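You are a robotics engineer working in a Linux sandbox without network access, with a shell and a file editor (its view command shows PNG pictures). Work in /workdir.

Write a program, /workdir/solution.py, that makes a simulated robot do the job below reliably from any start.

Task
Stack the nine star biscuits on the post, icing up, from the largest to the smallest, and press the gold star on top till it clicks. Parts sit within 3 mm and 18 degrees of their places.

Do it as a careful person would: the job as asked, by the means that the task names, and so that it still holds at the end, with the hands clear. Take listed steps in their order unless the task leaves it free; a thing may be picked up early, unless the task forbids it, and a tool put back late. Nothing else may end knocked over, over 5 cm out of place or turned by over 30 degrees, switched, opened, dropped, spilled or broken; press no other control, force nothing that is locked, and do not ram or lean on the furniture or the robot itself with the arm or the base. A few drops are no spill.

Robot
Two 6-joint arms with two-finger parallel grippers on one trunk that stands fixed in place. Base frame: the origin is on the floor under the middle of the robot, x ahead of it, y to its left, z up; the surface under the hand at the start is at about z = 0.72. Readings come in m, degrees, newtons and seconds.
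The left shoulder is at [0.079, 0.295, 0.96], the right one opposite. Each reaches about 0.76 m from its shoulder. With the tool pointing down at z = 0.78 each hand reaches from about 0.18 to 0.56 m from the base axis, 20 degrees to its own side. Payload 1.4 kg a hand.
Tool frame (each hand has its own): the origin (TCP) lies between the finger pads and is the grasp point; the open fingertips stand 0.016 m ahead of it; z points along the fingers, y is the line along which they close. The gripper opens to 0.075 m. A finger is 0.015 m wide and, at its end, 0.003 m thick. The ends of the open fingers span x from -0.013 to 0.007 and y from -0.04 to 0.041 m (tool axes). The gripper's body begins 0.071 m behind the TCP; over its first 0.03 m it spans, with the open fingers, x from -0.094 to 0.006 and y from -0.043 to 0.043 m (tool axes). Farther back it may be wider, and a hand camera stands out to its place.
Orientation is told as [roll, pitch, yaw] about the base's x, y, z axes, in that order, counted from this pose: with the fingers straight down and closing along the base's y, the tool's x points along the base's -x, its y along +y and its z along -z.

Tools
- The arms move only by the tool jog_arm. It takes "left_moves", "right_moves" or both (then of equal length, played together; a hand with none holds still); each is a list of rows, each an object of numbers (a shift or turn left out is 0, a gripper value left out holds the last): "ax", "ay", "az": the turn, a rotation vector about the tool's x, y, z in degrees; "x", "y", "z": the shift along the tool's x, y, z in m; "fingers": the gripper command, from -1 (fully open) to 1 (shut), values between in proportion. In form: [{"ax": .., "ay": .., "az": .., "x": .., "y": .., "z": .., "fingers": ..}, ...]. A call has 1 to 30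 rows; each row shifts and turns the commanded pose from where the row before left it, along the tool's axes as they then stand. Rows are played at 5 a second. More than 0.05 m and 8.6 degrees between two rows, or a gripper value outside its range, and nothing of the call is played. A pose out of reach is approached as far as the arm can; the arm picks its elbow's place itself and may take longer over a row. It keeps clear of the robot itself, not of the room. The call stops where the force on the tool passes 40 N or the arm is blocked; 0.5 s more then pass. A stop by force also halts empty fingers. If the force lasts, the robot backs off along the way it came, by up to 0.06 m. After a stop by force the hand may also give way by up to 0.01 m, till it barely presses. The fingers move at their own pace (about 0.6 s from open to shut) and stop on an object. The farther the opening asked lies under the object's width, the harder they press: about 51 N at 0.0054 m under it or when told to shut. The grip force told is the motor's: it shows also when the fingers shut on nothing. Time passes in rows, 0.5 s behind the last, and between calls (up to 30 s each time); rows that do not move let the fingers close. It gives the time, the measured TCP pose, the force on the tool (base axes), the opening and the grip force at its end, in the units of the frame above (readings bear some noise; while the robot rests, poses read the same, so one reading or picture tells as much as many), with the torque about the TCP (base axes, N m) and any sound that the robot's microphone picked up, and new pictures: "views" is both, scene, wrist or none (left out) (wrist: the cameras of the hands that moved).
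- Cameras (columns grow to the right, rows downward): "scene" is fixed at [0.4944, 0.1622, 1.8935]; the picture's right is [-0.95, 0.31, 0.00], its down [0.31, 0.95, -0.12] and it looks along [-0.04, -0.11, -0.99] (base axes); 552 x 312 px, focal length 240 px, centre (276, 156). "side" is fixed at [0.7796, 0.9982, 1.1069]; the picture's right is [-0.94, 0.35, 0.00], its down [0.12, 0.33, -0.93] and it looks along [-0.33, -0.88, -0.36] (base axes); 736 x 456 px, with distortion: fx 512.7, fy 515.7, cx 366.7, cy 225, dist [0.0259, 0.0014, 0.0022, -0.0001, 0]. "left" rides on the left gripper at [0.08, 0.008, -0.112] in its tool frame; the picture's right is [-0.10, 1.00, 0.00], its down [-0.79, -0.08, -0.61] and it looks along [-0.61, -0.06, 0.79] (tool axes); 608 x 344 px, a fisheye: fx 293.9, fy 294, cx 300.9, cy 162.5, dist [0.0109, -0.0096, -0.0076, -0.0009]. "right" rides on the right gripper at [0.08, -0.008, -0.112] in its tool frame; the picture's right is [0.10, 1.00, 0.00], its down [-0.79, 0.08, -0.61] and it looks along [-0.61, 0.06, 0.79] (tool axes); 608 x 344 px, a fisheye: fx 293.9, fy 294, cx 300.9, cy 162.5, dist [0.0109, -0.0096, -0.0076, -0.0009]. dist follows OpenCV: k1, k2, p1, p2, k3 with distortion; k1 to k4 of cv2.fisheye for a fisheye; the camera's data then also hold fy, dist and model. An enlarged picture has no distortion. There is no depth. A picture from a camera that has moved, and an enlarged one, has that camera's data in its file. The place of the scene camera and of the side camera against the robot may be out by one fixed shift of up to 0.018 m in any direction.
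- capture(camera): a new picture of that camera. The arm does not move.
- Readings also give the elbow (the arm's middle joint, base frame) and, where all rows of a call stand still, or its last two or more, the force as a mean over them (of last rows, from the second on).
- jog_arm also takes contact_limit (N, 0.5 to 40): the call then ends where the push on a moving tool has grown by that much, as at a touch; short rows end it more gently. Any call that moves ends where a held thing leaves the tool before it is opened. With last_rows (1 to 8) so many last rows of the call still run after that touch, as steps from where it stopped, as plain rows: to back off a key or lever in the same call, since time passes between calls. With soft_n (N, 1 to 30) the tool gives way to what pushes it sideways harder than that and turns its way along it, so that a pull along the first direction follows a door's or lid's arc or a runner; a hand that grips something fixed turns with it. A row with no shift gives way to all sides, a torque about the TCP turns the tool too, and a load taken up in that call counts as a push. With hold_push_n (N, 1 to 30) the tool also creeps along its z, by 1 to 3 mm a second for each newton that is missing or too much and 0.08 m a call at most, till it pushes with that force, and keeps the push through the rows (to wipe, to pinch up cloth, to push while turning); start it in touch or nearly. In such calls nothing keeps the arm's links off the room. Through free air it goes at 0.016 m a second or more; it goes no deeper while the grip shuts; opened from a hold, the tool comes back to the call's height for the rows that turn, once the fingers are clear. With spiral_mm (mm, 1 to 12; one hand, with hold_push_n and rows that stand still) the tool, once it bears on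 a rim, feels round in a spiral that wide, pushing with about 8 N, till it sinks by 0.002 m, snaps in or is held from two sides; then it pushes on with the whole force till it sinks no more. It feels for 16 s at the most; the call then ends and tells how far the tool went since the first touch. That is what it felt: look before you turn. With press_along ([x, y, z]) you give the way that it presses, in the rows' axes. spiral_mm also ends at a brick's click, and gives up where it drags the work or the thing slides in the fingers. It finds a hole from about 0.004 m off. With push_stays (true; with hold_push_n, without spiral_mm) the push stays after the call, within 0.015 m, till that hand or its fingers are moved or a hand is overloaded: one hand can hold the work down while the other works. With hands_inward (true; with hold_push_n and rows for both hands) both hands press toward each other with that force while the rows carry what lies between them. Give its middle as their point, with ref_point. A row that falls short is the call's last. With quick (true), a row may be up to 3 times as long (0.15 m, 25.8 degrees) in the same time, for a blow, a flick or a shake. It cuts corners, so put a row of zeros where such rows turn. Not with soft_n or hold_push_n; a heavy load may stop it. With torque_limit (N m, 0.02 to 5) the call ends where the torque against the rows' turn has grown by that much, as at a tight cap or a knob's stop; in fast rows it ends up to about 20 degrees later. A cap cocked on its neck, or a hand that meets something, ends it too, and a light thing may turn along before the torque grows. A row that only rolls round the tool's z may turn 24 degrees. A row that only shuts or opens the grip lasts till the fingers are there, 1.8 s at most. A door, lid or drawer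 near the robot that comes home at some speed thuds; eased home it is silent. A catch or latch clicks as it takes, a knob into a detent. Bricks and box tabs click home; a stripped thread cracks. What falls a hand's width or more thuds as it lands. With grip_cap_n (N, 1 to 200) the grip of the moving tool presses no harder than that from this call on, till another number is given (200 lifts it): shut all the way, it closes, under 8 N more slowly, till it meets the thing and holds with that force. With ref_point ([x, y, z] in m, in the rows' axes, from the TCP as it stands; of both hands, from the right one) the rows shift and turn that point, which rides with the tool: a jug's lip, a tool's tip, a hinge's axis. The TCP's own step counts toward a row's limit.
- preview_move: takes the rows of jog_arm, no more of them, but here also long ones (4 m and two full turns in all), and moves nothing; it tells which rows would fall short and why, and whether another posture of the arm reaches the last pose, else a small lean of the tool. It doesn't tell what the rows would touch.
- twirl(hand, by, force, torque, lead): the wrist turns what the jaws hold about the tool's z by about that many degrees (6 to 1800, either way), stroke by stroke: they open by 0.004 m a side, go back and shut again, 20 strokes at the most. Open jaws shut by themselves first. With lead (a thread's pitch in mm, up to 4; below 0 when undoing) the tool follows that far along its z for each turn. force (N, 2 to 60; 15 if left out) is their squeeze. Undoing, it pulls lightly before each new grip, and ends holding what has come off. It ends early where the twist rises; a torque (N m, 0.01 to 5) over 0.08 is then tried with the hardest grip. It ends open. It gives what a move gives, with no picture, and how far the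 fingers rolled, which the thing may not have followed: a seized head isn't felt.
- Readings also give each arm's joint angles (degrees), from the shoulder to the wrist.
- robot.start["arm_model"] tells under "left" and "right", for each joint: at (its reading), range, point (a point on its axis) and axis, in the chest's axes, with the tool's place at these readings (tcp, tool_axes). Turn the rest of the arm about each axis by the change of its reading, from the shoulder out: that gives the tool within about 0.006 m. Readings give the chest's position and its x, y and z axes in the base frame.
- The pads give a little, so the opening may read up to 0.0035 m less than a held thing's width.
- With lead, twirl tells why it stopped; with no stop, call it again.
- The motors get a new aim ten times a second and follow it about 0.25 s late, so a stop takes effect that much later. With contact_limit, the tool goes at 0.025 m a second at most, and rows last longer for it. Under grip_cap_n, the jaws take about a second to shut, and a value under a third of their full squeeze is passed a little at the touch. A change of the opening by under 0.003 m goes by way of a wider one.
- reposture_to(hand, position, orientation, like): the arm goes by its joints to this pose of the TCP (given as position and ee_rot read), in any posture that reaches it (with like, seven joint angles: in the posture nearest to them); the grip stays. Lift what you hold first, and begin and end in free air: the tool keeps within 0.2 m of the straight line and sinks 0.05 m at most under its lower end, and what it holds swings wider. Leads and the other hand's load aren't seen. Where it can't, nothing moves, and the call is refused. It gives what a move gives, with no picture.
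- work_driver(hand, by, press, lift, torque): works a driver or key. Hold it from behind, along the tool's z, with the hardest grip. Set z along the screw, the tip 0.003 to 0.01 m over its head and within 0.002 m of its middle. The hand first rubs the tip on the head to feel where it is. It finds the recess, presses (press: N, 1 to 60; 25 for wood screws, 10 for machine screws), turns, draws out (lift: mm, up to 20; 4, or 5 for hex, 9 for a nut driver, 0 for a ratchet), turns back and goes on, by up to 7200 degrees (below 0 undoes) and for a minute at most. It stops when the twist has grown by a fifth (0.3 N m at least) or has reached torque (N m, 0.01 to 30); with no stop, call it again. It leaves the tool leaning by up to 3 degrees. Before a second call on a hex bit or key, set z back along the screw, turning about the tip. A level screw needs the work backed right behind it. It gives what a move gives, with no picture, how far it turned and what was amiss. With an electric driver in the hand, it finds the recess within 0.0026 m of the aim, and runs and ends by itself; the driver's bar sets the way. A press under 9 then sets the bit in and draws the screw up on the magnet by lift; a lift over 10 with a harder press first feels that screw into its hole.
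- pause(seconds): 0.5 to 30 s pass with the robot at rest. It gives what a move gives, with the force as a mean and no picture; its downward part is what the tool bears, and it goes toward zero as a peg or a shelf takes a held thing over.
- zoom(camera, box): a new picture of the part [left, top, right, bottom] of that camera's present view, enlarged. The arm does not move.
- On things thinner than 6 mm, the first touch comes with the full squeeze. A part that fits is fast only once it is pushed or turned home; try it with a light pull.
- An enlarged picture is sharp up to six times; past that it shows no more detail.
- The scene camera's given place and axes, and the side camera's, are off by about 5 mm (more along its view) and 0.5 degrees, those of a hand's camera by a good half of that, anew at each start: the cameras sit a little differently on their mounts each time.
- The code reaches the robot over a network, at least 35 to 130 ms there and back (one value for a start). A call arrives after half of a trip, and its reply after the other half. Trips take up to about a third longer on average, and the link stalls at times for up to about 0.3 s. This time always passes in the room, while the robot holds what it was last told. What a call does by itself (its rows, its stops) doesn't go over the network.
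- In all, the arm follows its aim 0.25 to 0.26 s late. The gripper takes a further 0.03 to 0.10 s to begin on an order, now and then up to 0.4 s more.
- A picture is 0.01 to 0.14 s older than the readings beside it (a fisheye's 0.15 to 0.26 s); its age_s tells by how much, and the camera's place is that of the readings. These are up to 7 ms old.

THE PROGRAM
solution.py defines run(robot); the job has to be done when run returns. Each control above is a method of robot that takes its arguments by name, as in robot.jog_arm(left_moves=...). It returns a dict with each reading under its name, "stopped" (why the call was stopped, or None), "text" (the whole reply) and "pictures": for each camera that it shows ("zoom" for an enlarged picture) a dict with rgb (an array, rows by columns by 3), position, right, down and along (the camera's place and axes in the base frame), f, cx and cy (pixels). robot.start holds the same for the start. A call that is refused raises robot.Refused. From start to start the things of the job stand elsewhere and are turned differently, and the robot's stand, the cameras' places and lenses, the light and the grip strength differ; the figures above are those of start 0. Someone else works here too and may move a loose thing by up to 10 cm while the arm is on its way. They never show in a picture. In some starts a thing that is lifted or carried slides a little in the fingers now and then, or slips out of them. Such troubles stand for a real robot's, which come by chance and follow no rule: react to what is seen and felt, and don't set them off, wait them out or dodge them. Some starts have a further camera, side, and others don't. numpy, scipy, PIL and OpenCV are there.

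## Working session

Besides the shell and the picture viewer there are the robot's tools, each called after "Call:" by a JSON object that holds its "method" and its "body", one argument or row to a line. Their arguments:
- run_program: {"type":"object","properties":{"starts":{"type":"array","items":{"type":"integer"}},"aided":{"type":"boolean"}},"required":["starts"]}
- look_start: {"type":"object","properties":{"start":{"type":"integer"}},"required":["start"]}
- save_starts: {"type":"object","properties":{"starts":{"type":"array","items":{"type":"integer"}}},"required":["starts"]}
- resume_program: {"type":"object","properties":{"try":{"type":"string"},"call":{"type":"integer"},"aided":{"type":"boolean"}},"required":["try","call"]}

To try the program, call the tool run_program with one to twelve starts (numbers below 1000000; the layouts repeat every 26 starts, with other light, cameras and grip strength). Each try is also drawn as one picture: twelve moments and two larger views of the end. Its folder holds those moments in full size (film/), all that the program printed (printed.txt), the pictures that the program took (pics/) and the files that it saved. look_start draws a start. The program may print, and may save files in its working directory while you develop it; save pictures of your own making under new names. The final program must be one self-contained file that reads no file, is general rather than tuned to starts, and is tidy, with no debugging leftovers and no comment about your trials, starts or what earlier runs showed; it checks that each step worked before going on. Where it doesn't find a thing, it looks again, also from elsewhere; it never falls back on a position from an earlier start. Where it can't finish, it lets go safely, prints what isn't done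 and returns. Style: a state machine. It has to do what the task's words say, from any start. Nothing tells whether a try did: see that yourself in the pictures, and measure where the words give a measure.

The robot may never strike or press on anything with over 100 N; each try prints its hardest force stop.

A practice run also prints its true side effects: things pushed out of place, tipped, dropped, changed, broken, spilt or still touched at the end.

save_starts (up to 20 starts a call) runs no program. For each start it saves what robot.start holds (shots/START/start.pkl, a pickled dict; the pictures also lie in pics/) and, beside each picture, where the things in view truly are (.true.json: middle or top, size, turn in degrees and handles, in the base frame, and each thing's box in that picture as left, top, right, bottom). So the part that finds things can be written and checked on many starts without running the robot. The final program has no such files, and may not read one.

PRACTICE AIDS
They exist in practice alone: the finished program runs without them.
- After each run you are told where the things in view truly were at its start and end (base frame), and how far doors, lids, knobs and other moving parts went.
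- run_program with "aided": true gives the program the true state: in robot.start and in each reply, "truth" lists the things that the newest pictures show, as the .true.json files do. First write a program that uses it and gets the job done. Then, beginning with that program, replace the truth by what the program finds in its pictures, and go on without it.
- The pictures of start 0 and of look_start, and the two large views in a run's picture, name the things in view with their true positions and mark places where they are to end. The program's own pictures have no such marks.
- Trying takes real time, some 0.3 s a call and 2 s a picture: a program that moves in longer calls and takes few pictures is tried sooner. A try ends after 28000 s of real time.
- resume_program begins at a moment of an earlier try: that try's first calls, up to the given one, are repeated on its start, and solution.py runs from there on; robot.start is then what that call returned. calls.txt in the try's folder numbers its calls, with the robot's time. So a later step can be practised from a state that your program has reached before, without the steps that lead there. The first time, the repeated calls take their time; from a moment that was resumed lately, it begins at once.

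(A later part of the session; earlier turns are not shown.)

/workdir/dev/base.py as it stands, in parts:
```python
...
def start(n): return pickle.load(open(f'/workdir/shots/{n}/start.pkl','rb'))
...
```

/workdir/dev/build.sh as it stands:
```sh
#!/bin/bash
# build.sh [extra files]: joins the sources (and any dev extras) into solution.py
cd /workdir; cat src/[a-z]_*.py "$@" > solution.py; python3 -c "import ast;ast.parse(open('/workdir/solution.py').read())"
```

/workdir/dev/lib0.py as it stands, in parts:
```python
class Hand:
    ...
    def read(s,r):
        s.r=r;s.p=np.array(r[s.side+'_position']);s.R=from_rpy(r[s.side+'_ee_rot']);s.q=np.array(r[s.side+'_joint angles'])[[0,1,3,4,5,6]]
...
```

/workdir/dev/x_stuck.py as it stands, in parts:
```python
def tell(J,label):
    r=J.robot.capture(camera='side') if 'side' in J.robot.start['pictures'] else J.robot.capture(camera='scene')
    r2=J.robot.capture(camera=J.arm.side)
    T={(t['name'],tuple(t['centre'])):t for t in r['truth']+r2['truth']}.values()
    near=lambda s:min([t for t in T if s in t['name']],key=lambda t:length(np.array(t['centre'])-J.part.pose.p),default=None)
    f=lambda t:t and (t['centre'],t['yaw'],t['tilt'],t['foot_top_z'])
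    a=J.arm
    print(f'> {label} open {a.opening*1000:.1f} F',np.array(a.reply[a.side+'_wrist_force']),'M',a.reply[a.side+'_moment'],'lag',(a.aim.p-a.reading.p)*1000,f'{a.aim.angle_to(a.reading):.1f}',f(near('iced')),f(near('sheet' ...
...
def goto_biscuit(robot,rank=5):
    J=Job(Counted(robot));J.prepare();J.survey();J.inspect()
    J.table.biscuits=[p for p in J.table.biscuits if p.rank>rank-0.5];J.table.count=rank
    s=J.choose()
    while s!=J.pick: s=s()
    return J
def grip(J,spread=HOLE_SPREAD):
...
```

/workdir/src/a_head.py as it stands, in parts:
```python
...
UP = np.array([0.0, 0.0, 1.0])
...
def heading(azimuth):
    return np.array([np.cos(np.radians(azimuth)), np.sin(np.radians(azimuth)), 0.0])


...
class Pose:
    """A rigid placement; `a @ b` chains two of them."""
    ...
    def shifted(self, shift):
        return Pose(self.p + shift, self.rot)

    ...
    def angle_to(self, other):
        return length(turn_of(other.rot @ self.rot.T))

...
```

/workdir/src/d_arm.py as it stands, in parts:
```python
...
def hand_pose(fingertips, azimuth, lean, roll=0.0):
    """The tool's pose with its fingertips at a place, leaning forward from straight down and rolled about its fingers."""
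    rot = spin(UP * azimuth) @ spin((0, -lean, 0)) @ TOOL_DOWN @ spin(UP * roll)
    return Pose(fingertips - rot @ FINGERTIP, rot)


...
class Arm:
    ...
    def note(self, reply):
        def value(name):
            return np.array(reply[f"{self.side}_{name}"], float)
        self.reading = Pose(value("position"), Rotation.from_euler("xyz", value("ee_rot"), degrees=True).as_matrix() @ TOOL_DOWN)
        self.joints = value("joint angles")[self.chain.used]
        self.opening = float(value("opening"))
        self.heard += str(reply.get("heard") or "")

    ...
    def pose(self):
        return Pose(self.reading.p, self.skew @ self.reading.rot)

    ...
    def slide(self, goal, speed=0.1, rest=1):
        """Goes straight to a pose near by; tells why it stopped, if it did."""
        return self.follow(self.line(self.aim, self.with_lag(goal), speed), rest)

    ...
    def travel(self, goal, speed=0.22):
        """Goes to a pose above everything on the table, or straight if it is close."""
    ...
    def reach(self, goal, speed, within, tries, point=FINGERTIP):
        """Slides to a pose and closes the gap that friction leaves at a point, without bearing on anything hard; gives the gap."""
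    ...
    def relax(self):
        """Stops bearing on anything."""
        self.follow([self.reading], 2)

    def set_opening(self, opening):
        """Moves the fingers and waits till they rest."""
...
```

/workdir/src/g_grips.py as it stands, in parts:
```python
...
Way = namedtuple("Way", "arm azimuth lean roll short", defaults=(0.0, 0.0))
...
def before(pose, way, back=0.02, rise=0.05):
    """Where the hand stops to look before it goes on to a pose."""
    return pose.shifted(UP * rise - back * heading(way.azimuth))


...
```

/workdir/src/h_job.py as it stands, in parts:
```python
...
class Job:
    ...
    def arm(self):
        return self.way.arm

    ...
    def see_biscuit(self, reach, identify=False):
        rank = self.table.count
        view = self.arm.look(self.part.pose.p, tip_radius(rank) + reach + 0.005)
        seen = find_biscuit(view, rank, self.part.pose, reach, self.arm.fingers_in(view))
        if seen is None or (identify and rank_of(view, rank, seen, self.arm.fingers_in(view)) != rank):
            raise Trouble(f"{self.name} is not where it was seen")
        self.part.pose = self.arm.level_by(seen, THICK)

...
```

```bash
cd /workdir; grep '^>' runs/033_start60/log.txt | sed 's/M \[[^]]*\] //' | cut -c1-200
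```

```text
> 0 lifted open 7.0 F [ 0.   0.1 -1.3] lag [11.8  7.2  8.7] 3.2 ([0.364, 0.478, 0.738], 50.0, 2, [0.731, 0.746]) ([0.489, 0.449, 0.728], -70.0, 2, [0.72, 0.736])
> 0 90s open 7.8 F [-0.1 -0.3 -1.3] lag [10.5  5.8  8.2] 2.9 ([0.365, 0.479, 0.737], 49.0, 1, [0.73, 0.744]) ([0.49, 0.45, 0.727], -71.0, 1, [0.72, 0.735])
> down open 2.0 F [ 0.7 -0.9  0. ] lag [-0.6 -1.   0.5] 0.4 ([0.37, 0.482, 0.731], 49.0, 0, [0.725, 0.737]) ([0.494, 0.451, 0.724], -71.0, 0, [0.72, 0.729])
> 1 lifted open 6.8 F [ 0.8  0.4 -2.9] lag [12.3  5.  10.1] 3.4 ([0.365, 0.479, 0.739], 49.0, 2, [0.731, 0.747]) ([0.489, 0.448, 0.729], -71.0, 2, [0.72, 0.737])
> 1 90s open 7.2 F [-0.1  0.4 -2.7] lag [11.9  4.2  9.1] 3.1 ([0.365, 0.479, 0.739], 49.0, 2, [0.731, 0.746]) ([0.489, 0.449, 0.728], -71.0, 2, [0.72, 0.736])
> down open 1.8 F [-0.5 -0.3 -0.9] lag [ 4.8 -0.2  2.9] 0.7 ([0.371, 0.483, 0.731], 48.0, 0, [0.725, 0.738]) ([0.495, 0.45, 0.724], -72.0, 0, [0.72, 0.729])
> 2 lifted open 7.0 F [-1.2  0.6 -0.1] lag [14.7  6.4  8.2] 3.5 ([0.364, 0.478, 0.737], 48.0, 1, [0.73, 0.744]) ([0.488, 0.446, 0.727], -72.0, 1, [0.72, 0.735])
> 2 90s open 7.8 F [-0.7  0.6 -1.4] lag [13.9  5.9  8.3] 3.2 ([0.365, 0.478, 0.736], 48.0, 1, [0.729, 0.743]) ([0.489, 0.446, 0.727], -72.0, 1, [0.72, 0.733])
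> down open 2.0 F [0.6 0.2 0. ] lag [2.5 0.8 3.3] 0.5 ([0.372, 0.483, 0.732], 47.0, 1, [0.725, 0.738]) ([0.495, 0.448, 0.724], -73.0, 0, [0.72, 0.729])
> 3 lifted open 7.2 F [-1.4  0.  -1.5] lag [14.4  5.6  9.3] 3.8 ([0.365, 0.479, 0.738], 47.0, 2, [0.73, 0.745]) ([0.488, 0.444, 0.728], -73.0, 2, [0.72, 0.735])
> 3 90s open 7.8 F [ 0.2  0.3 -0.8] lag [12.2  4.3  8.5] 3.5 ([0.367, 0.481, 0.738], 47.0, 2, [0.73, 0.745]) ([0.49, 0.445, 0.727], -73.0, 1, [0.72, 0.735])
> down open 2.0 F [-0.3  0.7 -0.5] lag [3.2 0.7 1.4] 0.3 ([0.367, 0.481, 0.732], 47.0, 1, [0.725, 0.738]) ([0.49, 0.446, 0.724], -73.0, 0, [0.72, 0.729])
> 4 lifted open 7.0 F [-0.3  0.4 -2. ] lag [15.1  6.7 11.5] 4.1 ([0.364, 0.479, 0.739], 47.0, 2, [0.731, 0.747]) ([0.487, 0.444, 0.728], -73.0, 2, [0.72, 0.736])
> 4 90s open 7.8 F [ 0.  -0.3 -2.9] lag [12.   5.4  9.6] 3.5 ([0.367, 0.481, 0.74], 47.0, 2, [0.732, 0.748]) ([0.49, 0.445, 0.728], -73.0, 2, [0.72, 0.737])
> down open 2.0 F [ 1.3  0.6 -1.3] lag [ 2.2 -1.1  0.8] 0.5 ([0.365, 0.48, 0.732], 47.0, 1, [0.725, 0.739]) ([0.488, 0.445, 0.724], -73.0, 0, [0.72, 0.729])
> 5 lifted open 6.8 F [-0.8  0.2 -2.3] lag [15.3  6.9 12.5] 4.2 ([0.364, 0.478, 0.739], 47.0, 2, [0.731, 0.747]) ([0.488, 0.444, 0.728], -73.0, 2, [0.72, 0.736])
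> 5 90s open 7.8 F [-0.3  0.7 -2.8] lag [12.8  5.1 10.5] 3.6 ([0.367, 0.481, 0.739], 47.0, 2, [0.731, 0.747]) ([0.49, 0.445, 0.728], -73.0, 2, [0.72, 0.736])
> down open 2.0 F [ 0.3 -0.4  0.2] lag [ 0.4 -2.1  1.1] 0.3 ([0.364, 0.48, 0.732], 47.0, 1, [0.725, 0.739]) ([0.488, 0.445, 0.724], -73.0, 0, [0.72, 0.729])
> 6 lifted open 6.8 F [-0.7  0.3 -1.6] lag [16.8  6.  12.6] 4.2 ([0.365, 0.479, 0.74], 47.0, 2, [0.732, 0.748]) ([0.488, 0.445, 0.728], -73.0, 2, [0.72, 0.737])
> 6 30s open 10.0 F [ 0.2  0.3 -1.2] lag [10.3  3.1  8.3] 2.5 ([0.366, 0.481, 0.732], 47.0, 1, [0.725, 0.739]) ([0.49, 0.446, 0.724], -73.0, 0, [0.72, 0.729])
> down open 2.0 F [ 1.5 -0.5 -0.6] lag [-0.6 -0.9  1.2] 0.5 ([0.365, 0.479, 0.732], 47.0, 1, [0.725, 0.739]) ([0.488, 0.445, 0.724], -73.0, 0, [0.72, 0.729])
> 7 lifted open 6.8 F [ 0.   0.4 -1.8] lag [15.9  7.3 12.7] 4.2 ([0.365, 0.479, 0.74], 47.0, 2, [0.732, 0.748]) ([0.488, 0.445, 0.728], -73.0, 2, [0.72, 0.737])
> 7 30s open 10.0 F [ 0.2  0.7 -0.3] lag [9.3 3.7 7.8] 2.2 ([0.366, 0.482, 0.732], 47.0, 1, [0.725, 0.739]) ([0.489, 0.447, 0.724], -73.0, 0, [0.72, 0.729])
> down open 2.0 F [ 0.1  0.5 -0.4] lag [ 0.8 -2.6  1.1] 0.4 ([0.365, 0.482, 0.732], 47.0, 1, [0.725, 0.739]) ([0.489, 0.447, 0.724], -73.0, 0, [0.72, 0.729])
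> 8 lifted open 7.0 F [-0.3  0.  -1.6] lag [14.7  6.4 12.1] 3.8 ([0.366, 0.48, 0.741], 48.0, 3, [0.732, 0.749]) ([0.489, 0.446, 0.729], -72.0, 2, [0.72, 0.737])
> 8 30s open 10.0 F [-0.5 -0.6 -0.6] lag [7.7 3.4 7.3] 1.8 ([0.366, 0.481, 0.732], 47.0, 1, [0.725, 0.739]) ([0.49, 0.447, 0.724], -73.0, 0, [0.72, 0.729])
> down open 2.0 F [-0.4  0.6 -0.8] lag [-0.7 -1.   1. ] 0.4 ([0.363, 0.479, 0.732], 48.0, 1, [0.725, 0.739]) ([0.487, 0.446, 0.724], -72.0, 0, [0.72, 0.729])
> 9 lifted open 6.8 F [ 0.1  0.3 -1.8] lag [14.   6.  10.8] 3.8 ([0.365, 0.479, 0.74], 48.0, 2, [0.732, 0.748]) ([0.488, 0.446, 0.728], -72.0, 2, [0.72, 0.736])
> 9 30s open 10.0 F [-0.9 -0.4 -1.1] lag [8.2 2.9 6.9] 2.1 ([0.365, 0.48, 0.732], 48.0, 1, [0.725, 0.739]) ([0.489, 0.447, 0.724], -72.0, 0, [0.72, 0.729])
> down open 2.0 F [ 0.1 -0.1 -0.5] lag [ 2.  -3.1  0.4] 0.4 ([0.362, 0.478, 0.732], 48.0, 1, [0.725, 0.739]) ([0.486, 0.446, 0.724], -72.0, 0, [0.72, 0.729])
> 10 lifted open 6.8 F [ 0.3 -0.1 -2.2] lag [16.8  8.4 13.6] 4.4 ([0.364, 0.478, 0.739], 48.0, 2, [0.731, 0.746]) ([0.488, 0.447, 0.728], -72.0, 2, [0.72, 0.735])
> 10 30s open 10.0 F [-0.8  0.4 -0.5] lag [6.4 3.4 5.8] 1.3 ([0.365, 0.48, 0.732], 48.0, 1, [0.725, 0.74]) ([0.489, 0.448, 0.724], -72.0, 0, [0.72, 0.729])
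> down open 2.0 F [ 1.   0.  -0.4] lag [ 2.6 -3.5  0.6] 0.6 ([0.362, 0.479, 0.732], 48.0, 1, [0.725, 0.739]) ([0.487, 0.447, 0.724], -72.0, 0, [0.72, 0.729])
> 11 lifted open 6.8 F [ 0.7 -0.4 -2.2] lag [17.3  7.2 12.8] 4.4 ([0.363, 0.478, 0.739], 49.0, 2, [0.731, 0.747]) ([0.487, 0.447, 0.728], -71.0, 2, [0.72, 0.736])
> 11 30s open 10.0 F [-0.5  0.  -0.8] lag [8.3 3.1 7. ] 1.8 ([0.364, 0.48, 0.732], 48.0, 2, [0.725, 0.74]) ([0.488, 0.448, 0.724], -72.0, 0, [0.72, 0.729])
> down open 2.0 F [ 0.5 -1.2 -1. ] lag [ 0.2 -1.4  0.4] 0.1 ([0.361, 0.478, 0.732], 49.0, 2, [0.725, 0.74]) ([0.485, 0.447, 0.724], -71.0, 0, [0.72, 0.729])
> 12 lifted open 7.8 F [-0.8 -0.3 -2.3] lag [14.8  7.  12. ] 3.9 ([0.366, 0.48, 0.738], 49.0, 2, [0.731, 0.746]) ([0.49, 0.449, 0.728], -71.0, 2, [0.72, 0.735])
> 12 30s open 10.0 F [ 0.6  0.5 -0.6] lag [8.9 4.2 8.2] 2.3 ([0.366, 0.481, 0.732], 49.0, 2, [0.725, 0.74]) ([0.49, 0.449, 0.724], -71.0, 0, [0.72, 0.729])
> down open 2.0 F [ 0.5  1.1 -0.5] lag [ 0.1 -2.   0.3] 0.5 ([0.363, 0.479, 0.732], 49.0, 2, [0.725, 0.74]) ([0.488, 0.448, 0.724], -71.0, 0, [0.72, 0.729])
> 13 lifted open 6.8 F [-0.8  0.  -2.5] lag [15.   8.  12.4] 3.9 ([0.364, 0.478, 0.739], 49.0, 2, [0.731, 0.747]) ([0.489, 0.448, 0.728], -71.0, 2, [0.72, 0.736])
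> 13 30s open 10.0 F [-0.8 -0.1 -0.9] lag [9.7 5.3 9. ] 2.5 ([0.365, 0.48, 0.732], 49.0, 2, [0.725, 0.74]) ([0.489, 0.449, 0.724], -71.0, 0, [0.72, 0.729])
> down open 2.0 F [ 0.3 -0.7 -0.7] lag [-0.2 -1.1  1.6] 0.2 ([0.363, 0.479, 0.732], 49.0, 2, [0.725, 0.74]) ([0.488, 0.449, 0.724], -71.0, 0, [0.72, 0.729])
> 14 lifted open 7.2 F [-1.6 -0.1 -2.5] lag [15.4  7.6 11.3] 3.9 ([0.364, 0.479, 0.738], 49.0, 2, [0.731, 0.746]) ([0.488, 0.449, 0.728], -71.0, 2, [0.72, 0.735])
> 14 30s open 10.0 F [-0.5 -0.7 -1. ] lag [5.4 2.7 4.4] 1.1 ([0.364, 0.479, 0.732], 49.0, 2, [0.725, 0.74]) ([0.489, 0.449, 0.724], -71.0, 0, [0.72, 0.729])
> down open 2.0 F [-1.2  0.3  0.5] lag [ 0.2 -0.6  0.9] 0.1 ([0.36, 0.477, 0.732], 50.0, 2, [0.725, 0.74]) ([0.485, 0.448, 0.724], -70.0, 0, [0.72, 0.729])
> 15 lifted open 7.2 F [-0.3 -1.  -1.9] lag [14.9  7.  13.3] 3.9 ([0.366, 0.48, 0.739], 49.0, 2, [0.731, 0.746]) ([0.49, 0.45, 0.728], -71.0, 2, [0.72, 0.736])
> 15 30s open 10.0 F [-0.2 -0.4 -0.8] lag [8.8 4.3 9.2] 2.2 ([0.365, 0.48, 0.732], 49.0, 2, [0.725, 0.74]) ([0.49, 0.45, 0.724], -71.0, 0, [0.72, 0.729])
> down open 2.0 F [0.4 0.9 0.2] lag [ 2.5 -1.2  0.9] 0.4 ([0.36, 0.477, 0.732], 50.0, 2, [0.725, 0.74]) ([0.485, 0.449, 0.724], -70.0, 0, [0.72, 0.729])
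> 16 lifted open 10.0 F [ 0.5 -0.2 -0.8] lag [7.3 2.7 6.9] 1.9 ([0.363, 0.479, 0.732], 50.0, 2, [0.725, 0.74]) ([0.488, 0.45, 0.724], -70.0, 0, [0.72, 0.729])
> 16 30s open 10.0 F [-0.6  0.1  0.4] lag [5.3 1.8 5.5] 1.4 ([0.363, 0.479, 0.732], 50.0, 2, [0.725, 0.74]) ([0.488, 0.45, 0.724], -70.0, 0, [0.72, 0.729])
> down open 2.0 F [0.3 0.1 1. ] lag [ 0.6 -1.9  2.9] 0.2 ([0.357, 0.475, 0.732], 51.0, 2, [0.725, 0.739]) ([0.482, 0.448, 0.724], -69.0, 0, [0.72, 0.729])
> 17 lifted open 10.0 F [ 0.5 -0.1 -0.1] lag [10.9  4.8 10.3] 2.7 ([0.367, 0.481, 0.732], 50.0, 2, [0.725, 0.739]) ([0.492, 0.452, 0.724], -70.0, 0, [0.72, 0.729])
> 17 30s open 10.0 F [ 0.4  0.  -0.4] lag [7.9 3.3 7.7] 2.0 ([0.367, 0.481, 0.732], 50.0, 2, [0.725, 0.739]) ([0.492, 0.452, 0.724], -70.0, 0, [0.72, 0.729])
> down open 2.0 F [ 0.1  0.3 -0.8] lag [ 1.4 -2.7  2.4] 0.4 ([0.359, 0.475, 0.732], 51.0, 2, [0.725, 0.739]) ([0.485, 0.449, 0.724], -69.0, 0, [0.72, 0.729])
> 18 lifted open 7.0 F [-0.2  0.  -1.9] lag [17.1  8.1 14.7] 4.5 ([0.366, 0.479, 0.739], 51.0, 2, [0.731, 0.747]) ([0.491, 0.452, 0.728], -69.0, 2, [0.72, 0.736])
> 18 90s open 7.8 F [-1.1  0.4 -1.1] lag [14.5  6.6 12.2] 3.9 ([0.368, 0.481, 0.74], 50.0, 2, [0.732, 0.748]) ([0.493, 0.453, 0.728], -70.0, 2, [0.72, 0.737])
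> down open 2.0 F [ 0.7 -0.2  0.2] lag [ 0.1 -0.6  2. ] 0.2 ([0.365, 0.48, 0.732], 51.0, 1, [0.725, 0.739]) ([0.49, 0.453, 0.724], -69.0, 0, [0.72, 0.729])
> 19 lifted open 7.0 F [-0.2  0.1 -2.4] lag [14.2  7.  13. ] 3.8 ([0.365, 0.479, 0.74], 51.0, 2, [0.732, 0.748]) ([0.49, 0.452, 0.728], -69.0, 2, [0.72, 0.737])
> 19 30s open 10.0 F [-0.5  0.  -1.2] lag [8.  4.1 8.7] 2.0 ([0.365, 0.48, 0.732], 50.0, 1, [0.725, 0.739]) ([0.49, 0.452, 0.724], -70.0, 0, [0.72, 0.729])
> down open 2.0 F [-0.4 -0.2 -0.7] lag [ 2.6 -0.5  2.8] 0.3 ([0.361, 0.477, 0.732], 51.0, 1, [0.725, 0.739]) ([0.487, 0.451, 0.724], -69.0, 0, [0.72, 0.729])
> 20 lifted open 7.0 F [-0.1  0.6 -4.1] lag [15.   5.8 13.1] 4.1 ([0.365, 0.48, 0.74], 51.0, 2, [0.732, 0.748]) ([0.491, 0.453, 0.728], -69.0, 2, [0.72, 0.737])
> 20 30s open 10.0 F [-0.5 -0.1 -1.3] lag [10.   3.7  9.7] 2.6 ([0.366, 0.48, 0.732], 51.0, 1, [0.725, 0.739]) ([0.491, 0.453, 0.724], -69.0, 0, [0.72, 0.729])
> down open 2.0 F [ 0.8  0.6 -0.6] lag [-0.1 -1.5  1.9] 0.3 ([0.366, 0.48, 0.732], 51.0, 1, [0.725, 0.739]) ([0.491, 0.453, 0.724], -69.0, 0, [0.72, 0.729])
> 21 lifted open 6.8 F [-0.2  0.9 -0.9] lag [14.3  5.7  9.8] 3.4 ([0.365, 0.48, 0.74], 51.0, 2, [0.732, 0.748]) ([0.49, 0.453, 0.728], -69.0, 2, [0.72, 0.736])
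> 21 30s open 10.0 F [ 0.  -0.5 -0.7] lag [6.  2.  4.6] 1.1 ([0.365, 0.48, 0.732], 51.0, 1, [0.725, 0.739]) ([0.491, 0.453, 0.724], -69.0, 0, [0.72, 0.729])
> down open 2.0 F [0.7 0.4 1.3] lag [0.7 0.9 2.8] 0.4 ([0.361, 0.478, 0.732], 51.0, 1, [0.725, 0.739]) ([0.487, 0.452, 0.724], -69.0, 0, [0.72, 0.729])
> 22 lifted open 6.8 F [-0.9 -0.3 -2.8] lag [16.7  5.5 12.8] 4.0 ([0.365, 0.479, 0.74], 51.0, 2, [0.732, 0.748]) ([0.49, 0.452, 0.729], -69.0, 2, [0.72, 0.737])
> 22 30s open 10.0 F [-0.1  0.4 -0.1] lag [6.5 2.  6.5] 1.5 ([0.366, 0.48, 0.732], 50.0, 1, [0.726, 0.739]) ([0.491, 0.453, 0.724], -70.0, 0, [0.72, 0.729])
> down open 2.0 F [ 1.5  0.2 -1. ] lag [ 0.5 -1.8  1.3] 0.2 ([0.358, 0.474, 0.732], 52.0, 1, [0.726, 0.739]) ([0.484, 0.45, 0.724], -68.0, 0, [0.72, 0.729])
> 23 lifted open 7.8 F [ 1.1  0.4 -2.5] lag [17.1  5.3 13.6] 4.3 ([0.366, 0.481, 0.738], 51.0, 2, [0.731, 0.746]) ([0.491, 0.453, 0.728], -69.0, 2, [0.72, 0.735])
> 23 30s open 10.0 F [ 0.5 -0.7 -0.6] lag [6.7 1.4 6.7] 1.5 ([0.365, 0.481, 0.732], 51.0, 1, [0.726, 0.739]) ([0.491, 0.453, 0.724], -69.0, 0, [0.72, 0.729])
> down open 2.0 F [0.4 0.4 1.1] lag [ 1.9 -1.   1.2] 0.4 ([0.357, 0.475, 0.732], 52.0, 1, [0.725, 0.739]) ([0.483, 0.45, 0.724], -68.0, 0, [0.72, 0.729])
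> 24 lifted open 7.8 F [-0.5  0.1 -2.4] lag [17.   6.2 13.2] 4.1 ([0.367, 0.481, 0.74], 51.0, 2, [0.732, 0.747]) ([0.493, 0.455, 0.728], -69.0, 2, [0.72, 0.736])
> 24 60s open 10.0 F [-0.1 -0.4 -0.3] lag [8.7 2.7 6.5] 1.9 ([0.368, 0.482, 0.732], 51.0, 1, [0.726, 0.739]) ([0.493, 0.455, 0.724], -69.0, 0, [0.72, 0.729])
> down open 2.0 F [ 0.7  0.1 -1.1] lag [ 0.9 -1.5  1.8] 0.4 ([0.361, 0.478, 0.732], 52.0, 1, [0.725, 0.739]) ([0.487, 0.453, 0.724], -68.0, 0, [0.72, 0.729])
> 25 lifted open 7.0 F [-0.9 -0.3 -1.7] lag [15.9  4.8 12.8] 3.9 ([0.365, 0.48, 0.739], 51.0, 2, [0.731, 0.747]) ([0.491, 0.455, 0.728], -69.0, 2, [0.72, 0.736])
> 25 30s open 10.0 F [-0.3  0.2 -1. ] lag [9.7 2.4 8.9] 2.0 ([0.365, 0.48, 0.732], 52.0, 1, [0.726, 0.739]) ([0.491, 0.454, 0.724], -69.0, 0, [0.72, 0.729])
> down open 2.0 F [ 1.1 -0.4  0.7] lag [-0.4 -1.6  1.9] 0.4 ([0.365, 0.479, 0.732], 52.0, 1, [0.726, 0.739]) ([0.491, 0.454, 0.724], -68.0, 0, [0.72, 0.729])
> 26 lifted open 7.2 F [-0.7  0.  -2.3] lag [15.8  5.9 12.8] 3.6 ([0.363, 0.479, 0.739], 52.0, 2, [0.731, 0.746]) ([0.489, 0.454, 0.728], -68.0, 2, [0.72, 0.735])
> 26 30s open 10.0 F [-0.3  0.5 -1.4] lag [10.1  3.5  9.1] 2.0 ([0.364, 0.479, 0.732], 51.0, 1, [0.726, 0.739]) ([0.49, 0.454, 0.724], -69.0, 0, [0.72, 0.729])
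> down open 2.0 F [ 0.1 -0.1  0.2] lag [ 1.7 -3.1  1.3] 0.2 ([0.364, 0.479, 0.732], 52.0, 1, [0.726, 0.739]) ([0.489, 0.454, 0.724], -68.0, 0, [0.72, 0.729])
> 27 lifted open 7.0 F [-0.5 -0.1 -1.2] lag [17.7  6.4 11. ] 3.8 ([0.364, 0.479, 0.739], 51.0, 2, [0.732, 0.747]) ([0.49, 0.454, 0.728], -69.0, 2, [0.72, 0.736])
> 27 30s open 10.0 F [-0.8  0.2  0. ] lag [10.9  3.5  7. ] 2.1 ([0.365, 0.479, 0.732], 51.0, 1, [0.726, 0.739]) ([0.491, 0.454, 0.724], -69.0, 0, [0.72, 0.729])
> down open 2.0 F [-0.4  0.1  0. ] lag [ 2.3 -2.4  1.7] 0.8 ([0.365, 0.479, 0.732], 51.0, 1, [0.726, 0.739]) ([0.491, 0.453, 0.724], -69.0, 0, [0.72, 0.729])
```

```bash
cd /workdir; tail -22 runs/029_start60/solution.py; cat runs/029_start60/printed.txt | tail -5 | cut -c1-300; grep -n "" runs/029_start60/calls.txt | sed -n '30,40p' | cut -c1-200
```

```text
def grip(J,spread=HOLE_SPREAD):
    arm, way = J.arm, J.way
    arm.set_opening(0.0)
    arm.reach(before(in_hole(J.part.pose, way), way, 0.0, 0.016), 0.1, 0.003, 1)
    J.see_biscuit(0.02)
    g = in_hole(J.part.pose, way)
    arm.reach(g, 0.03, 0.0009, 5)
    arm.set_opening(spread)
    return g
def run(robot):
    J=goto_biscuit(robot);a=J.arm
    a.set_opening(0.0)
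    way=Way(a,35,20)
    for az,r in ((199,0.024),(139,0.024),(259,0.024),(199,0.024)):
        a.travel(before(hand_pose(J.part.pose.p,way.azimuth,way.lean),way,0.0,0.04));J.see_biscuit(0.03)
        g=hand_pose(J.part.pose.p+r*heading(az),way.azimuth,way.lean)
        a.reach(g.shifted(UP*0.006),0.04,0.001,4)
        for i in range(12):
            a.slide(Pose(np.r_[g.p[:2],a.pose.p[2]-0.006],g.rot),0.03)
            if i%3==2: tell(J,f'press {az} {i} z {(a.pose.p[2]-g.p[2])*1000:.1f}')
            if a.reply['left_wrist_force'][2]>20: break
        a.relax();a.slide(a.pose.shifted(UP*0.03));tell(J,'up')
51s    !! None stopped in row 2 (left hand): the force on the tool passed its limit at 40 N (the readings are from after the stop); the commanded pose is now the measured one
94s    !! None stopped in row 2 (left hand): the force on the tool passed its limit at 40 N (the readings are from after the stop); the commanded pose is now the measured one
97s    !! None stopped in row 3 (left hand): the force on the tool passed its limit at 40 N (the readings are from after the stop); the commanded pose is now the measured one
99s    !! None stopped in row 3 (left hand): the force on the tool passed its limit at 40 N (the readings are from after the stop); the commanded pose is now the measured one
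103s    !! None stopped in row 3 (left hand): the force on the tool passed its limit at 40 N (the readings are from after the stop); the commanded pose is now the measured one
30:30 38.9 s jog_arm
31:31 40.0 s jog_arm
32:32 41.1 s jog_arm
33:33 41.2 s capture
34:34 41.3 s capture
35:35 42.3 s jog_arm
36:36 43.5 s jog_arm
37:37 44.8 s jog_arm
38:38 44.9 s capture
39:39 45.0 s capture
40:40 46.4 s jog_arm
```

```bash
cd /workdir; python3 - <<'E'
s=open('dev/x_stuck.py').read()
s=s.replace("""    r=J.robot.capture(camera='side') if 'side' in J.robot.start['pictures'] else J.robot.capture(camera='scene')
    r2=J.robot.capture(camera=J.arm.side)
    T={(t['name'],tuple(t['centre'])):t for t in r['truth']+r2['truth']}.values()
""","""    T=J.robot.capture(camera=J.arm.side)['truth']
""")
open('dev/x_stuck.py','w').write(s)
E
cat > dev/x1.py <<'E'
def run(robot):
    J=goto_biscuit(robot);a=J.arm
    a.set_opening(0.0)
    way=Way(a,35,20)
    for az,r in ((139,0.027),):
        a.travel(before(hand_pose(J.part.pose.p,way.azimuth,way.lean),way,0.0,0.04));J.see_biscuit(0.03)
        g=hand_pose(J.part.pose.p+r*heading(az),way.azimuth,way.lean)
        a.reach(g.shifted(UP*0.006),0.04,0.001,4)
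        for i in range(12):
            a.slide(Pose(np.r_[g.p[:2],a.pose.p[2]-0.006],g.rot),0.03)
            if a.reply['left_wrist_force'][2]>18: break
        for i in range(8):
            tell(J,f'press {az} {i*30}s at {(a.pose.p-g.p)*1000}')
            a.note(robot.pause(seconds=30))
        tell(J,f'press {az} end at {(a.pose.p-g.p)*1000}')
        a.relax();a.slide(a.pose.shifted(UP*0.03));tell(J,'up')
E
dev/build.sh dev/wrap.py dev/x_stuck.py dev/x1.py
```

```text
(no output)
```

Call:
{"method": "run_program", "body": {
  "starts": [60],
  "aided": true
}}

```text
start 60: the program ran to its end; ended at 297 s after 59 calls; force stops 0; side effects: none; picture: runs/034_start60/film.png
truly, at the start (base frame, m): iced star biscuit middle [0.633, -0.053, 0.73], turned 103.0 degrees; iced star biscuit middle [0.534, 0.509, 0.73], turned -160.0 degrees; iced star biscuit middle [0.566, 0.372, 0.73], turned -52.0 degrees; iced star biscuit middle [0.635, -0.216, 0.73], turned -64.0 degrees; iced star biscuit middle [0.508, -0.267, 0.73], turned -59.0 degrees; iced star biscuit middle [0.368, 0.48, 0.731], turned 49.0 degrees; iced star biscuit middle [0.634, 0.178, 0.726], turned -150.0 degrees; iced star biscuit middle [0.492, -0.063, 0.726], turned -40.0 degrees; iced star biscuit middle [0.34, 0.095, 0.726], turned 54.0 degrees; gold star finial middle [0.381, -0.144, 0.743], turned 87.0 degrees; biscuit tree stand middle [0.47, 0.13, 0.79], turned -90.0 degrees; baking sheet middle [0.603, -0.164, 0.724], turned -111.0 degrees; baking sheet middle [0.493, 0.451, 0.724], turned -71.0 degrees
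truly, at the end (base frame, m): iced star biscuit middle [0.633, -0.053, 0.73], turned 103.0 degrees; iced star biscuit middle [0.537, 0.508, 0.73], turned -160.0 degrees; iced star biscuit middle [0.569, 0.371, 0.73], turned -51.0 degrees; iced star biscuit middle [0.635, -0.216, 0.73], turned -64.0 degrees; iced star biscuit middle [0.508, -0.267, 0.73], turned -59.0 degrees; iced star biscuit middle [0.371, 0.478, 0.73], turned 50.0 degrees; iced star biscuit middle [0.634, 0.178, 0.726], turned -150.0 degrees; iced star biscuit middle [0.492, -0.063, 0.726], turned -40.0 degrees; iced star biscuit middle [0.34, 0.095, 0.726], turned 54.0 degrees; gold star finial middle [0.381, -0.144, 0.743], turned 87.0 degrees; baking sheet middle [0.496, 0.449, 0.724], turned -70.0 degrees; biscuit tree stand middle [0.47, 0.13, 0.79], turned -90.0 degrees
```

```bash
cd /workdir; grep '^>\|!!' runs/034_start60/log.txt | sed 's/M \[[^]]*\] //' | cut -c1-220
```

```text
> press 139 0s at [ 5.1  4.3 -8.8] open 0.0 F [-2.1 -0.1 18.2] lag [-31.7 -27.6 -29.5] 8.4 ([0.367, 0.479, 0.731], 50.0, 0, [0.725, 0.737]) ([0.492, 0.45, 0.724], -70.0, 0, [0.72, 0.729])
> press 139 30s at [ 5.6  4.2 -8.7] open 0.0 F [ 0.2  0.6 16.6] lag [-32.2 -27.5 -29.6] 8.5 ([0.368, 0.478, 0.731], 50.0, 0, [0.725, 0.737]) ([0.493, 0.449, 0.724], -70.0, 0, [0.72, 0.729])
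> press 139 60s at [ 5.9  4.1 -8.7] open 0.0 F [-0.5  0.1 16.6] lag [-32.5 -27.4 -29.6] 8.6 ([0.369, 0.478, 0.731], 50.0, 0, [0.725, 0.737]) ([0.493, 0.449, 0.724], -70.0, 0, [0.72, 0.729])
> press 139 90s at [ 6.3  4.1 -8.8] open 0.0 F [-1.8 -0.3 16. ] lag [-32.9 -27.4 -29.5] 8.7 ([0.369, 0.478, 0.731], 50.0, 0, [0.725, 0.737]) ([0.494, 0.449, 0.724], -70.0, 0, [0.72, 0.729])
> press 139 120s at [ 6.9  4.3 -8.8] open 0.0 F [-0.9 -0.1 16.1] lag [-33.5 -27.6 -29.5] 8.7 ([0.37, 0.478, 0.731], 50.0, 0, [0.725, 0.737]) ([0.494, 0.449, 0.724], -70.0, 0, [0.72, 0.729])
> press 139 150s at [ 7.3  4.3 -8.8] open 0.0 F [-1.  -0.8 16.6] lag [-33.9 -27.6 -29.5] 8.8 ([0.37, 0.478, 0.731], 50.0, 0, [0.725, 0.737]) ([0.495, 0.449, 0.724], -70.0, 0, [0.72, 0.729])
> press 139 180s at [ 7.7  4.2 -8.9] open 0.0 F [-0.6  0.  16.7] lag [-34.3 -27.5 -29.4] 8.9 ([0.37, 0.478, 0.731], 50.0, 0, [0.724, 0.737]) ([0.495, 0.449, 0.724], -70.0, 0, [0.72, 0.729])
> press 139 210s at [ 8.   4.2 -8.9] open 0.0 F [-1.6 -0.2 15.3] lag [-34.6 -27.5 -29.4] 8.9 ([0.371, 0.478, 0.731], 50.0, 0, [0.724, 0.737]) ([0.496, 0.449, 0.724], -70.0, 0, [0.72, 0.729])
> press 139 end at [ 8.2  4.  -8.8] open 0.0 F [-1.1  0.6 15.3] lag [-34.8 -27.3 -29.5] 9.0 ([0.371, 0.478, 0.73], 50.0, 0, [0.724, 0.737]) ([0.496, 0.449, 0.724], -70.0, 0, [0.72, 0.729])
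> up open 0.0 F [-0.9 -0.9 -1.1] lag [3.8 0.8 2.9] 0.2 ([0.371, 0.478, 0.73], 50.0, 0, [0.724, 0.737]) ([0.496, 0.449, 0.724], -70.0, 0, [0.72, 0.729])
```

```bash
cd /workdir; cat > dev/x1.py <<'E'
def run(robot):
    J=goto_biscuit(robot);a=J.arm;first=None
    for k in range(16):
        g=grip(J,0.0115);first=first or g
        home=Pose((*first.p[:2],g.p[2]),g.rot)
        for i in range(2): a.slide(g.shifted(UP*0.012),0.03)
        l0=a.aim.angle_to(a.reading);ops=[round(a.opening*1000,1)]
        for i in range(4):
            a.note(robot.pause(seconds=30));ops.append(round(a.opening*1000,1))
            if a.opening>0.0095 or a.aim.angle_to(a.reading)<1.5: break
        tell(J,f'{k} {i*30+30}s {l0:.1f} {ops}')
        if a.opening<0.0095 and a.aim.angle_to(a.reading)<1.5:
            a.slide(home.shifted(UP*0.03),0.03);tell(J,'free?');break
        a.reach(home.shifted(UP*0.002),0.02,0.001,3);a.set_opening(0.002);a.slide(g.shifted(UP*0.03));tell(J,'down');J.see_biscuit(0.03)
E
dev/build.sh dev/wrap.py dev/x_stuck.py dev/x1.py
```

```text
(no output)
```

Call:
{"method": "run_program", "body": {
  "starts": [60],
  "aided": true
}}

```text
start 60: the program ran to its end; ended at 1379 s after 331 calls; force stops 0; side effects: none; picture: runs/035_start60/film.png
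truly, at the start (base frame, m): iced star biscuit middle [0.633, -0.053, 0.73], turned 103.0 degrees; iced star biscuit middle [0.534, 0.509, 0.73], turned -160.0 degrees; iced star biscuit middle [0.566, 0.372, 0.73], turned -52.0 degrees; iced star biscuit middle [0.635, -0.216, 0.73], turned -64.0 degrees; iced star biscuit middle [0.508, -0.267, 0.73], turned -59.0 degrees; iced star biscuit middle [0.368, 0.48, 0.731], turned 49.0 degrees; iced star biscuit middle [0.634, 0.178, 0.726], turned -150.0 degrees; iced star biscuit middle [0.492, -0.063, 0.726], turned -40.0 degrees; iced star biscuit middle [0.34, 0.095, 0.726], turned 54.0 degrees; gold star finial middle [0.381, -0.144, 0.743], turned 87.0 degrees; biscuit tree stand middle [0.47, 0.13, 0.79], turned -90.0 degrees; baking sheet middle [0.603, -0.164, 0.724], turned -111.0 degrees; baking sheet middle [0.493, 0.451, 0.724], turned -71.0 degrees
truly, at the end (base frame, m): iced star biscuit middle [0.633, -0.053, 0.73], turned 103.0 degrees; iced star biscuit middle [0.471, 0.473, 0.73], turned -154.0 degrees; iced star biscuit middle [0.516, 0.34, 0.73], turned -45.0 degrees; iced star biscuit middle [0.635, -0.216, 0.73], turned -64.0 degrees; iced star biscuit middle [0.508, -0.267, 0.73], turned -59.0 degrees; iced star biscuit middle [0.315, 0.44, 0.732], turned 51.0 degrees; iced star biscuit middle [0.634, 0.178, 0.726], turned -150.0 degrees; iced star biscuit middle [0.492, -0.063, 0.726], turned -40.0 degrees; iced star biscuit middle [0.34, 0.095, 0.726], turned 54.0 degrees; gold star finial middle [0.381, -0.144, 0.743], turned 87.0 degrees; baking sheet middle [0.441, 0.414, 0.724], turned -69.0 degrees; biscuit tree stand middle [0.47, 0.13, 0.79], turned -90.0 degrees
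```

```bash
cd /workdir; grep '^>\|!!' runs/035_start60/log.txt | sed 's/M \[[^]]*\] //; s/ F \[[^]]*\]//; s/ lag \[[^]]*\]//' | cut -c1-190
```

```text
> 0 120s 2.7 [6.8, 7.0, 7.2, 7.6, 8.0] open 8.0 2.6 ([0.364, 0.478, 0.737], 49.0, 1, [0.73, 0.744]) ([0.488, 0.449, 0.727], -71.0, 1, [0.72, 0.735])
> down open 2.0 0.5 ([0.37, 0.482, 0.731], 48.0, 0, [0.725, 0.738]) ([0.494, 0.45, 0.724], -72.0, 0, [0.72, 0.729])
> 1 120s 3.0 [7.0, 7.2, 7.6, 8.0, 8.0] open 8.0 2.7 ([0.367, 0.479, 0.738], 49.0, 2, [0.73, 0.745]) ([0.491, 0.448, 0.728], -71.0, 2, [0.72, 0.735])
> down open 2.0 0.3 ([0.369, 0.482, 0.732], 48.0, 0, [0.725, 0.738]) ([0.493, 0.45, 0.724], -72.0, 0, [0.72, 0.729])
> 2 120s 2.8 [7.0, 7.2, 7.4, 8.0, 8.0] open 8.0 2.6 ([0.364, 0.478, 0.737], 49.0, 1, [0.729, 0.744]) ([0.489, 0.446, 0.727], -72.0, 1, [0.72, 0.734])
> down open 2.0 0.4 ([0.37, 0.482, 0.732], 47.0, 1, [0.725, 0.738]) ([0.494, 0.448, 0.724], -73.0, 0, [0.72, 0.729])
> 3 120s 3.0 [6.8, 7.0, 7.2, 8.0, 8.0] open 8.0 2.7 ([0.366, 0.478, 0.737], 48.0, 1, [0.73, 0.744]) ([0.489, 0.445, 0.727], -72.0, 1, [0.72, 0.734])
> down open 2.0 0.6 ([0.37, 0.481, 0.732], 47.0, 1, [0.726, 0.739]) ([0.493, 0.447, 0.724], -73.0, 0, [0.72, 0.729])
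> 4 90s 2.9 [6.8, 7.0, 7.2, 11.0] open 11.0 1.0 ([0.366, 0.479, 0.732], 48.0, 1, [0.725, 0.739]) ([0.489, 0.445, 0.724], -72.0, 0, [0.72, 0.729])
> down open 1.8 0.5 ([0.365, 0.478, 0.732], 48.0, 1, [0.725, 0.739]) ([0.488, 0.445, 0.724], -72.0, 0, [0.72, 0.729])
> 5 60s 2.9 [6.8, 7.0, 11.0] open 11.0 1.2 ([0.359, 0.475, 0.732], 48.0, 1, [0.725, 0.739]) ([0.483, 0.442, 0.724], -72.0, 0, [0.72, 0.729])
> down open 2.0 0.4 ([0.359, 0.474, 0.732], 48.0, 1, [0.725, 0.739]) ([0.483, 0.442, 0.724], -72.0, 0, [0.72, 0.729])
> 6 60s 2.6 [6.8, 7.0, 11.0] open 11.0 1.3 ([0.354, 0.471, 0.732], 48.0, 1, [0.725, 0.739]) ([0.478, 0.439, 0.724], -72.0, 0, [0.72, 0.729])
> down open 1.8 0.3 ([0.353, 0.47, 0.732], 49.0, 1, [0.725, 0.739]) ([0.477, 0.438, 0.724], -71.0, 0, [0.72, 0.729])
> 7 30s 2.0 [6.8, 11.0] open 11.0 1.6 ([0.349, 0.468, 0.732], 49.0, 1, [0.725, 0.74]) ([0.473, 0.436, 0.724], -71.0, 0, [0.72, 0.729])
> down open 2.0 0.4 ([0.348, 0.467, 0.732], 49.0, 1, [0.725, 0.739]) ([0.473, 0.436, 0.724], -71.0, 0, [0.72, 0.729])
> 8 30s 2.9 [6.8, 11.0] open 11.0 2.4 ([0.345, 0.464, 0.732], 49.0, 2, [0.725, 0.74]) ([0.469, 0.434, 0.724], -71.0, 0, [0.72, 0.729])
> down open 1.8 0.3 ([0.344, 0.463, 0.732], 49.0, 2, [0.725, 0.74]) ([0.469, 0.433, 0.724], -71.0, 0, [0.72, 0.729])
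> 9 30s 2.4 [7.0, 11.0] open 11.0 0.8 ([0.34, 0.46, 0.732], 50.0, 2, [0.725, 0.74]) ([0.465, 0.43, 0.724], -71.0, 0, [0.72, 0.729])
> down open 2.0 0.1 ([0.34, 0.46, 0.732], 50.0, 2, [0.725, 0.74]) ([0.465, 0.43, 0.724], -71.0, 0, [0.72, 0.729])
> 10 30s 2.2 [7.0, 11.0] open 11.0 1.7 ([0.337, 0.457, 0.732], 50.0, 1, [0.725, 0.74]) ([0.462, 0.428, 0.724], -70.0, 0, [0.72, 0.729])
> down open 2.0 0.4 ([0.337, 0.457, 0.732], 50.0, 1, [0.725, 0.74]) ([0.462, 0.428, 0.724], -70.0, 0, [0.72, 0.729])
> 11 30s 2.3 [6.8, 11.0] open 11.0 1.2 ([0.333, 0.453, 0.732], 50.0, 1, [0.725, 0.74]) ([0.458, 0.425, 0.724], -70.0, 0, [0.72, 0.729])
> down open 2.0 0.3 ([0.333, 0.453, 0.732], 50.0, 1, [0.725, 0.74]) ([0.458, 0.425, 0.724], -70.0, 0, [0.72, 0.729])
> 12 30s 2.4 [7.0, 11.0] open 11.0 1.9 ([0.329, 0.45, 0.732], 50.0, 1, [0.725, 0.739]) ([0.454, 0.422, 0.724], -70.0, 0, [0.72, 0.729])
> down open 2.0 0.4 ([0.329, 0.45, 0.732], 50.0, 1, [0.725, 0.739]) ([0.454, 0.422, 0.724], -70.0, 0, [0.72, 0.729])
> 13 60s 2.8 [6.8, 7.2, 11.0] open 11.0 1.9 ([0.324, 0.445, 0.732], 51.0, 1, [0.725, 0.739]) ([0.45, 0.418, 0.724], -69.0, 0, [0.72, 0.729])
> down open 2.0 0.4 ([0.324, 0.445, 0.732], 51.0, 1, [0.725, 0.739]) ([0.45, 0.418, 0.724], -69.0, 0, [0.72, 0.729])
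> 14 30s 2.2 [6.8, 11.0] open 11.0 2.1 ([0.32, 0.442, 0.732], 51.0, 1, [0.725, 0.739]) ([0.446, 0.416, 0.724], -69.0, 0, [0.72, 0.729])
> down open 2.0 0.3 ([0.32, 0.442, 0.732], 51.0, 1, [0.725, 0.739]) ([0.446, 0.416, 0.724], -69.0, 0, [0.72, 0.729])
> 15 30s 1.7 [7.0, 11.0] open 11.0 1.6 ([0.315, 0.44, 0.732], 51.0, 1, [0.726, 0.739]) ([0.441, 0.414, 0.724], -69.0, 0, [0.72, 0.729])
> down open 2.0 0.1 ([0.315, 0.44, 0.732], 51.0, 1, [0.726, 0.739]) ([0.441, 0.414, 0.724], -69.0, 0, [0.72, 0.729])
```

```bash
cd /workdir; tail -3 runs/035_start60/calls.txt; cat >> dev/x_stuck.py <<'E'
def resumed(robot,run):
    st=dict(pickle.load(open(f'/workdir/runs/{run}/moves.pkl','rb'))[1]);pics={}
    for c in ('left','right'):
        r=robot.capture(camera=c);pics[c]=r['pictures'][c]
    st.update({k:v for k,v in robot.pause(seconds=0.5).items() if k!='pictures'});st['pictures']=pics
    class R:
        start=st;Refused=robot.Refused
        def __getattr__(s,n): return getattr(robot,n)
    return R()
E
cat > dev/x1.py <<'E'
def run(robot):
    robot=resumed(robot,'035_start60')
    J=goto_biscuit(robot);a=J.arm
    for k in range(8):
        g=grip(J,0.0115)
        for i in range(2): a.slide(g.shifted(UP*0.012),0.03)
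        l0=a.aim.angle_to(a.reading);ops=[round(a.opening*1000,1)]
        for i in range(20):
            a.note(robot.pause(seconds=2));ops.append(round(a.opening*1000,1))
            if a.opening>0.0095 or a.aim.angle_to(a.reading)<1.5: break
        tell(J,f'{k} {i*2+2}s {l0:.1f} {ops}')
        if a.opening<0.0095 and a.aim.angle_to(a.reading)<1.5:
            a.slide(g.shifted(UP*0.03),0.03);tell(J,'free?');break
        a.reach(g.shifted(UP*0.002),0.02,0.001,3);a.set_opening(0.002);a.slide(g.shifted(UP*0.03));J.see_biscuit(0.03)
E
dev/build.sh dev/wrap.py dev/x_stuck.py dev/x1.py
```

```text
329 1378.5 s jog_arm
330 1378.6 s capture
331 1378.7 s zoom
```

Call:
{"method": "resume_program", "body": {
  "try": "035_start60",
  "call": 330,
  "aided": true
}}

```text
start 60: the program crashed; ended at 1379 s after 0 calls; force stops 0; side effects: none; picture: runs/036_start60/film.png
truly, at the start (base frame, m): iced star biscuit middle [0.633, -0.053, 0.73], turned 103.0 degrees; iced star biscuit middle [0.534, 0.509, 0.73], turned -160.0 degrees; iced star biscuit middle [0.566, 0.372, 0.73], turned -52.0 degrees; iced star biscuit middle [0.635, -0.216, 0.73], turned -64.0 degrees; iced star biscuit middle [0.508, -0.267, 0.73], turned -59.0 degrees; iced star biscuit middle [0.368, 0.48, 0.731], turned 49.0 degrees; iced star biscuit middle [0.634, 0.178, 0.726], turned -150.0 degrees; iced star biscuit middle [0.492, -0.063, 0.726], turned -40.0 degrees; iced star biscuit middle [0.34, 0.095, 0.726], turned 54.0 degrees; gold star finial middle [0.381, -0.144, 0.743], turned 87.0 degrees; biscuit tree stand middle [0.47, 0.13, 0.79], turned -90.0 degrees; baking sheet middle [0.603, -0.164, 0.724], turned -111.0 degrees; baking sheet middle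 [0.493, 0.451, 0.724], turned -71.0 degrees
truly, at the end (base frame, m): iced star biscuit middle [0.633, -0.053, 0.73], turned 103.0 degrees; iced star biscuit middle [0.471, 0.473, 0.73], turned -154.0 degrees; iced star biscuit middle [0.516, 0.34, 0.73], turned -45.0 degrees; iced star biscuit middle [0.635, -0.216, 0.73], turned -64.0 degrees; iced star biscuit middle [0.508, -0.267, 0.73], turned -59.0 degrees; iced star biscuit middle [0.315, 0.44, 0.732], turned 51.0 degrees; iced star biscuit middle [0.634, 0.178, 0.726], turned -150.0 degrees; iced star biscuit middle [0.492, -0.063, 0.726], turned -40.0 degrees; iced star biscuit middle [0.34, 0.095, 0.726], turned 54.0 degrees; gold star finial middle [0.381, -0.144, 0.743], turned 87.0 degrees; baking sheet middle [0.441, 0.414, 0.724], turned -69.0 degrees; biscuit tree stand middle [0.47, 0.13, 0.79], turned -90.0 degrees
Traceback (most recent call last):
  File "solution.py", line 1681, in run
    robot=resumed(robot,'035_start60')
  File "solution.py", line 1672, in resumed
    st=dict(pickle.load(open(f'/workdir/runs/{run}/moves.pkl','rb'))[1]);pics={}
                        ~~~~^^^^^^^^^^^^^^^^^^^^^^^^^^^^^^^^^^^^^^^
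FileNotFoundError: [Errno 2] No such file or directory: '/workdir/runs/035_start60/moves.pkl'
```

```bash
cd /workdir; d=$(ls -d runs/036*); echo $d; grep '^>\|!!' $d/log.txt | sed 's/M \[[^]]*\] //; s/ F \[[^]]*\]//; s/ lag \[[^]]*\]//' | cut -c1-290
```

```text
runs/036_start60
```

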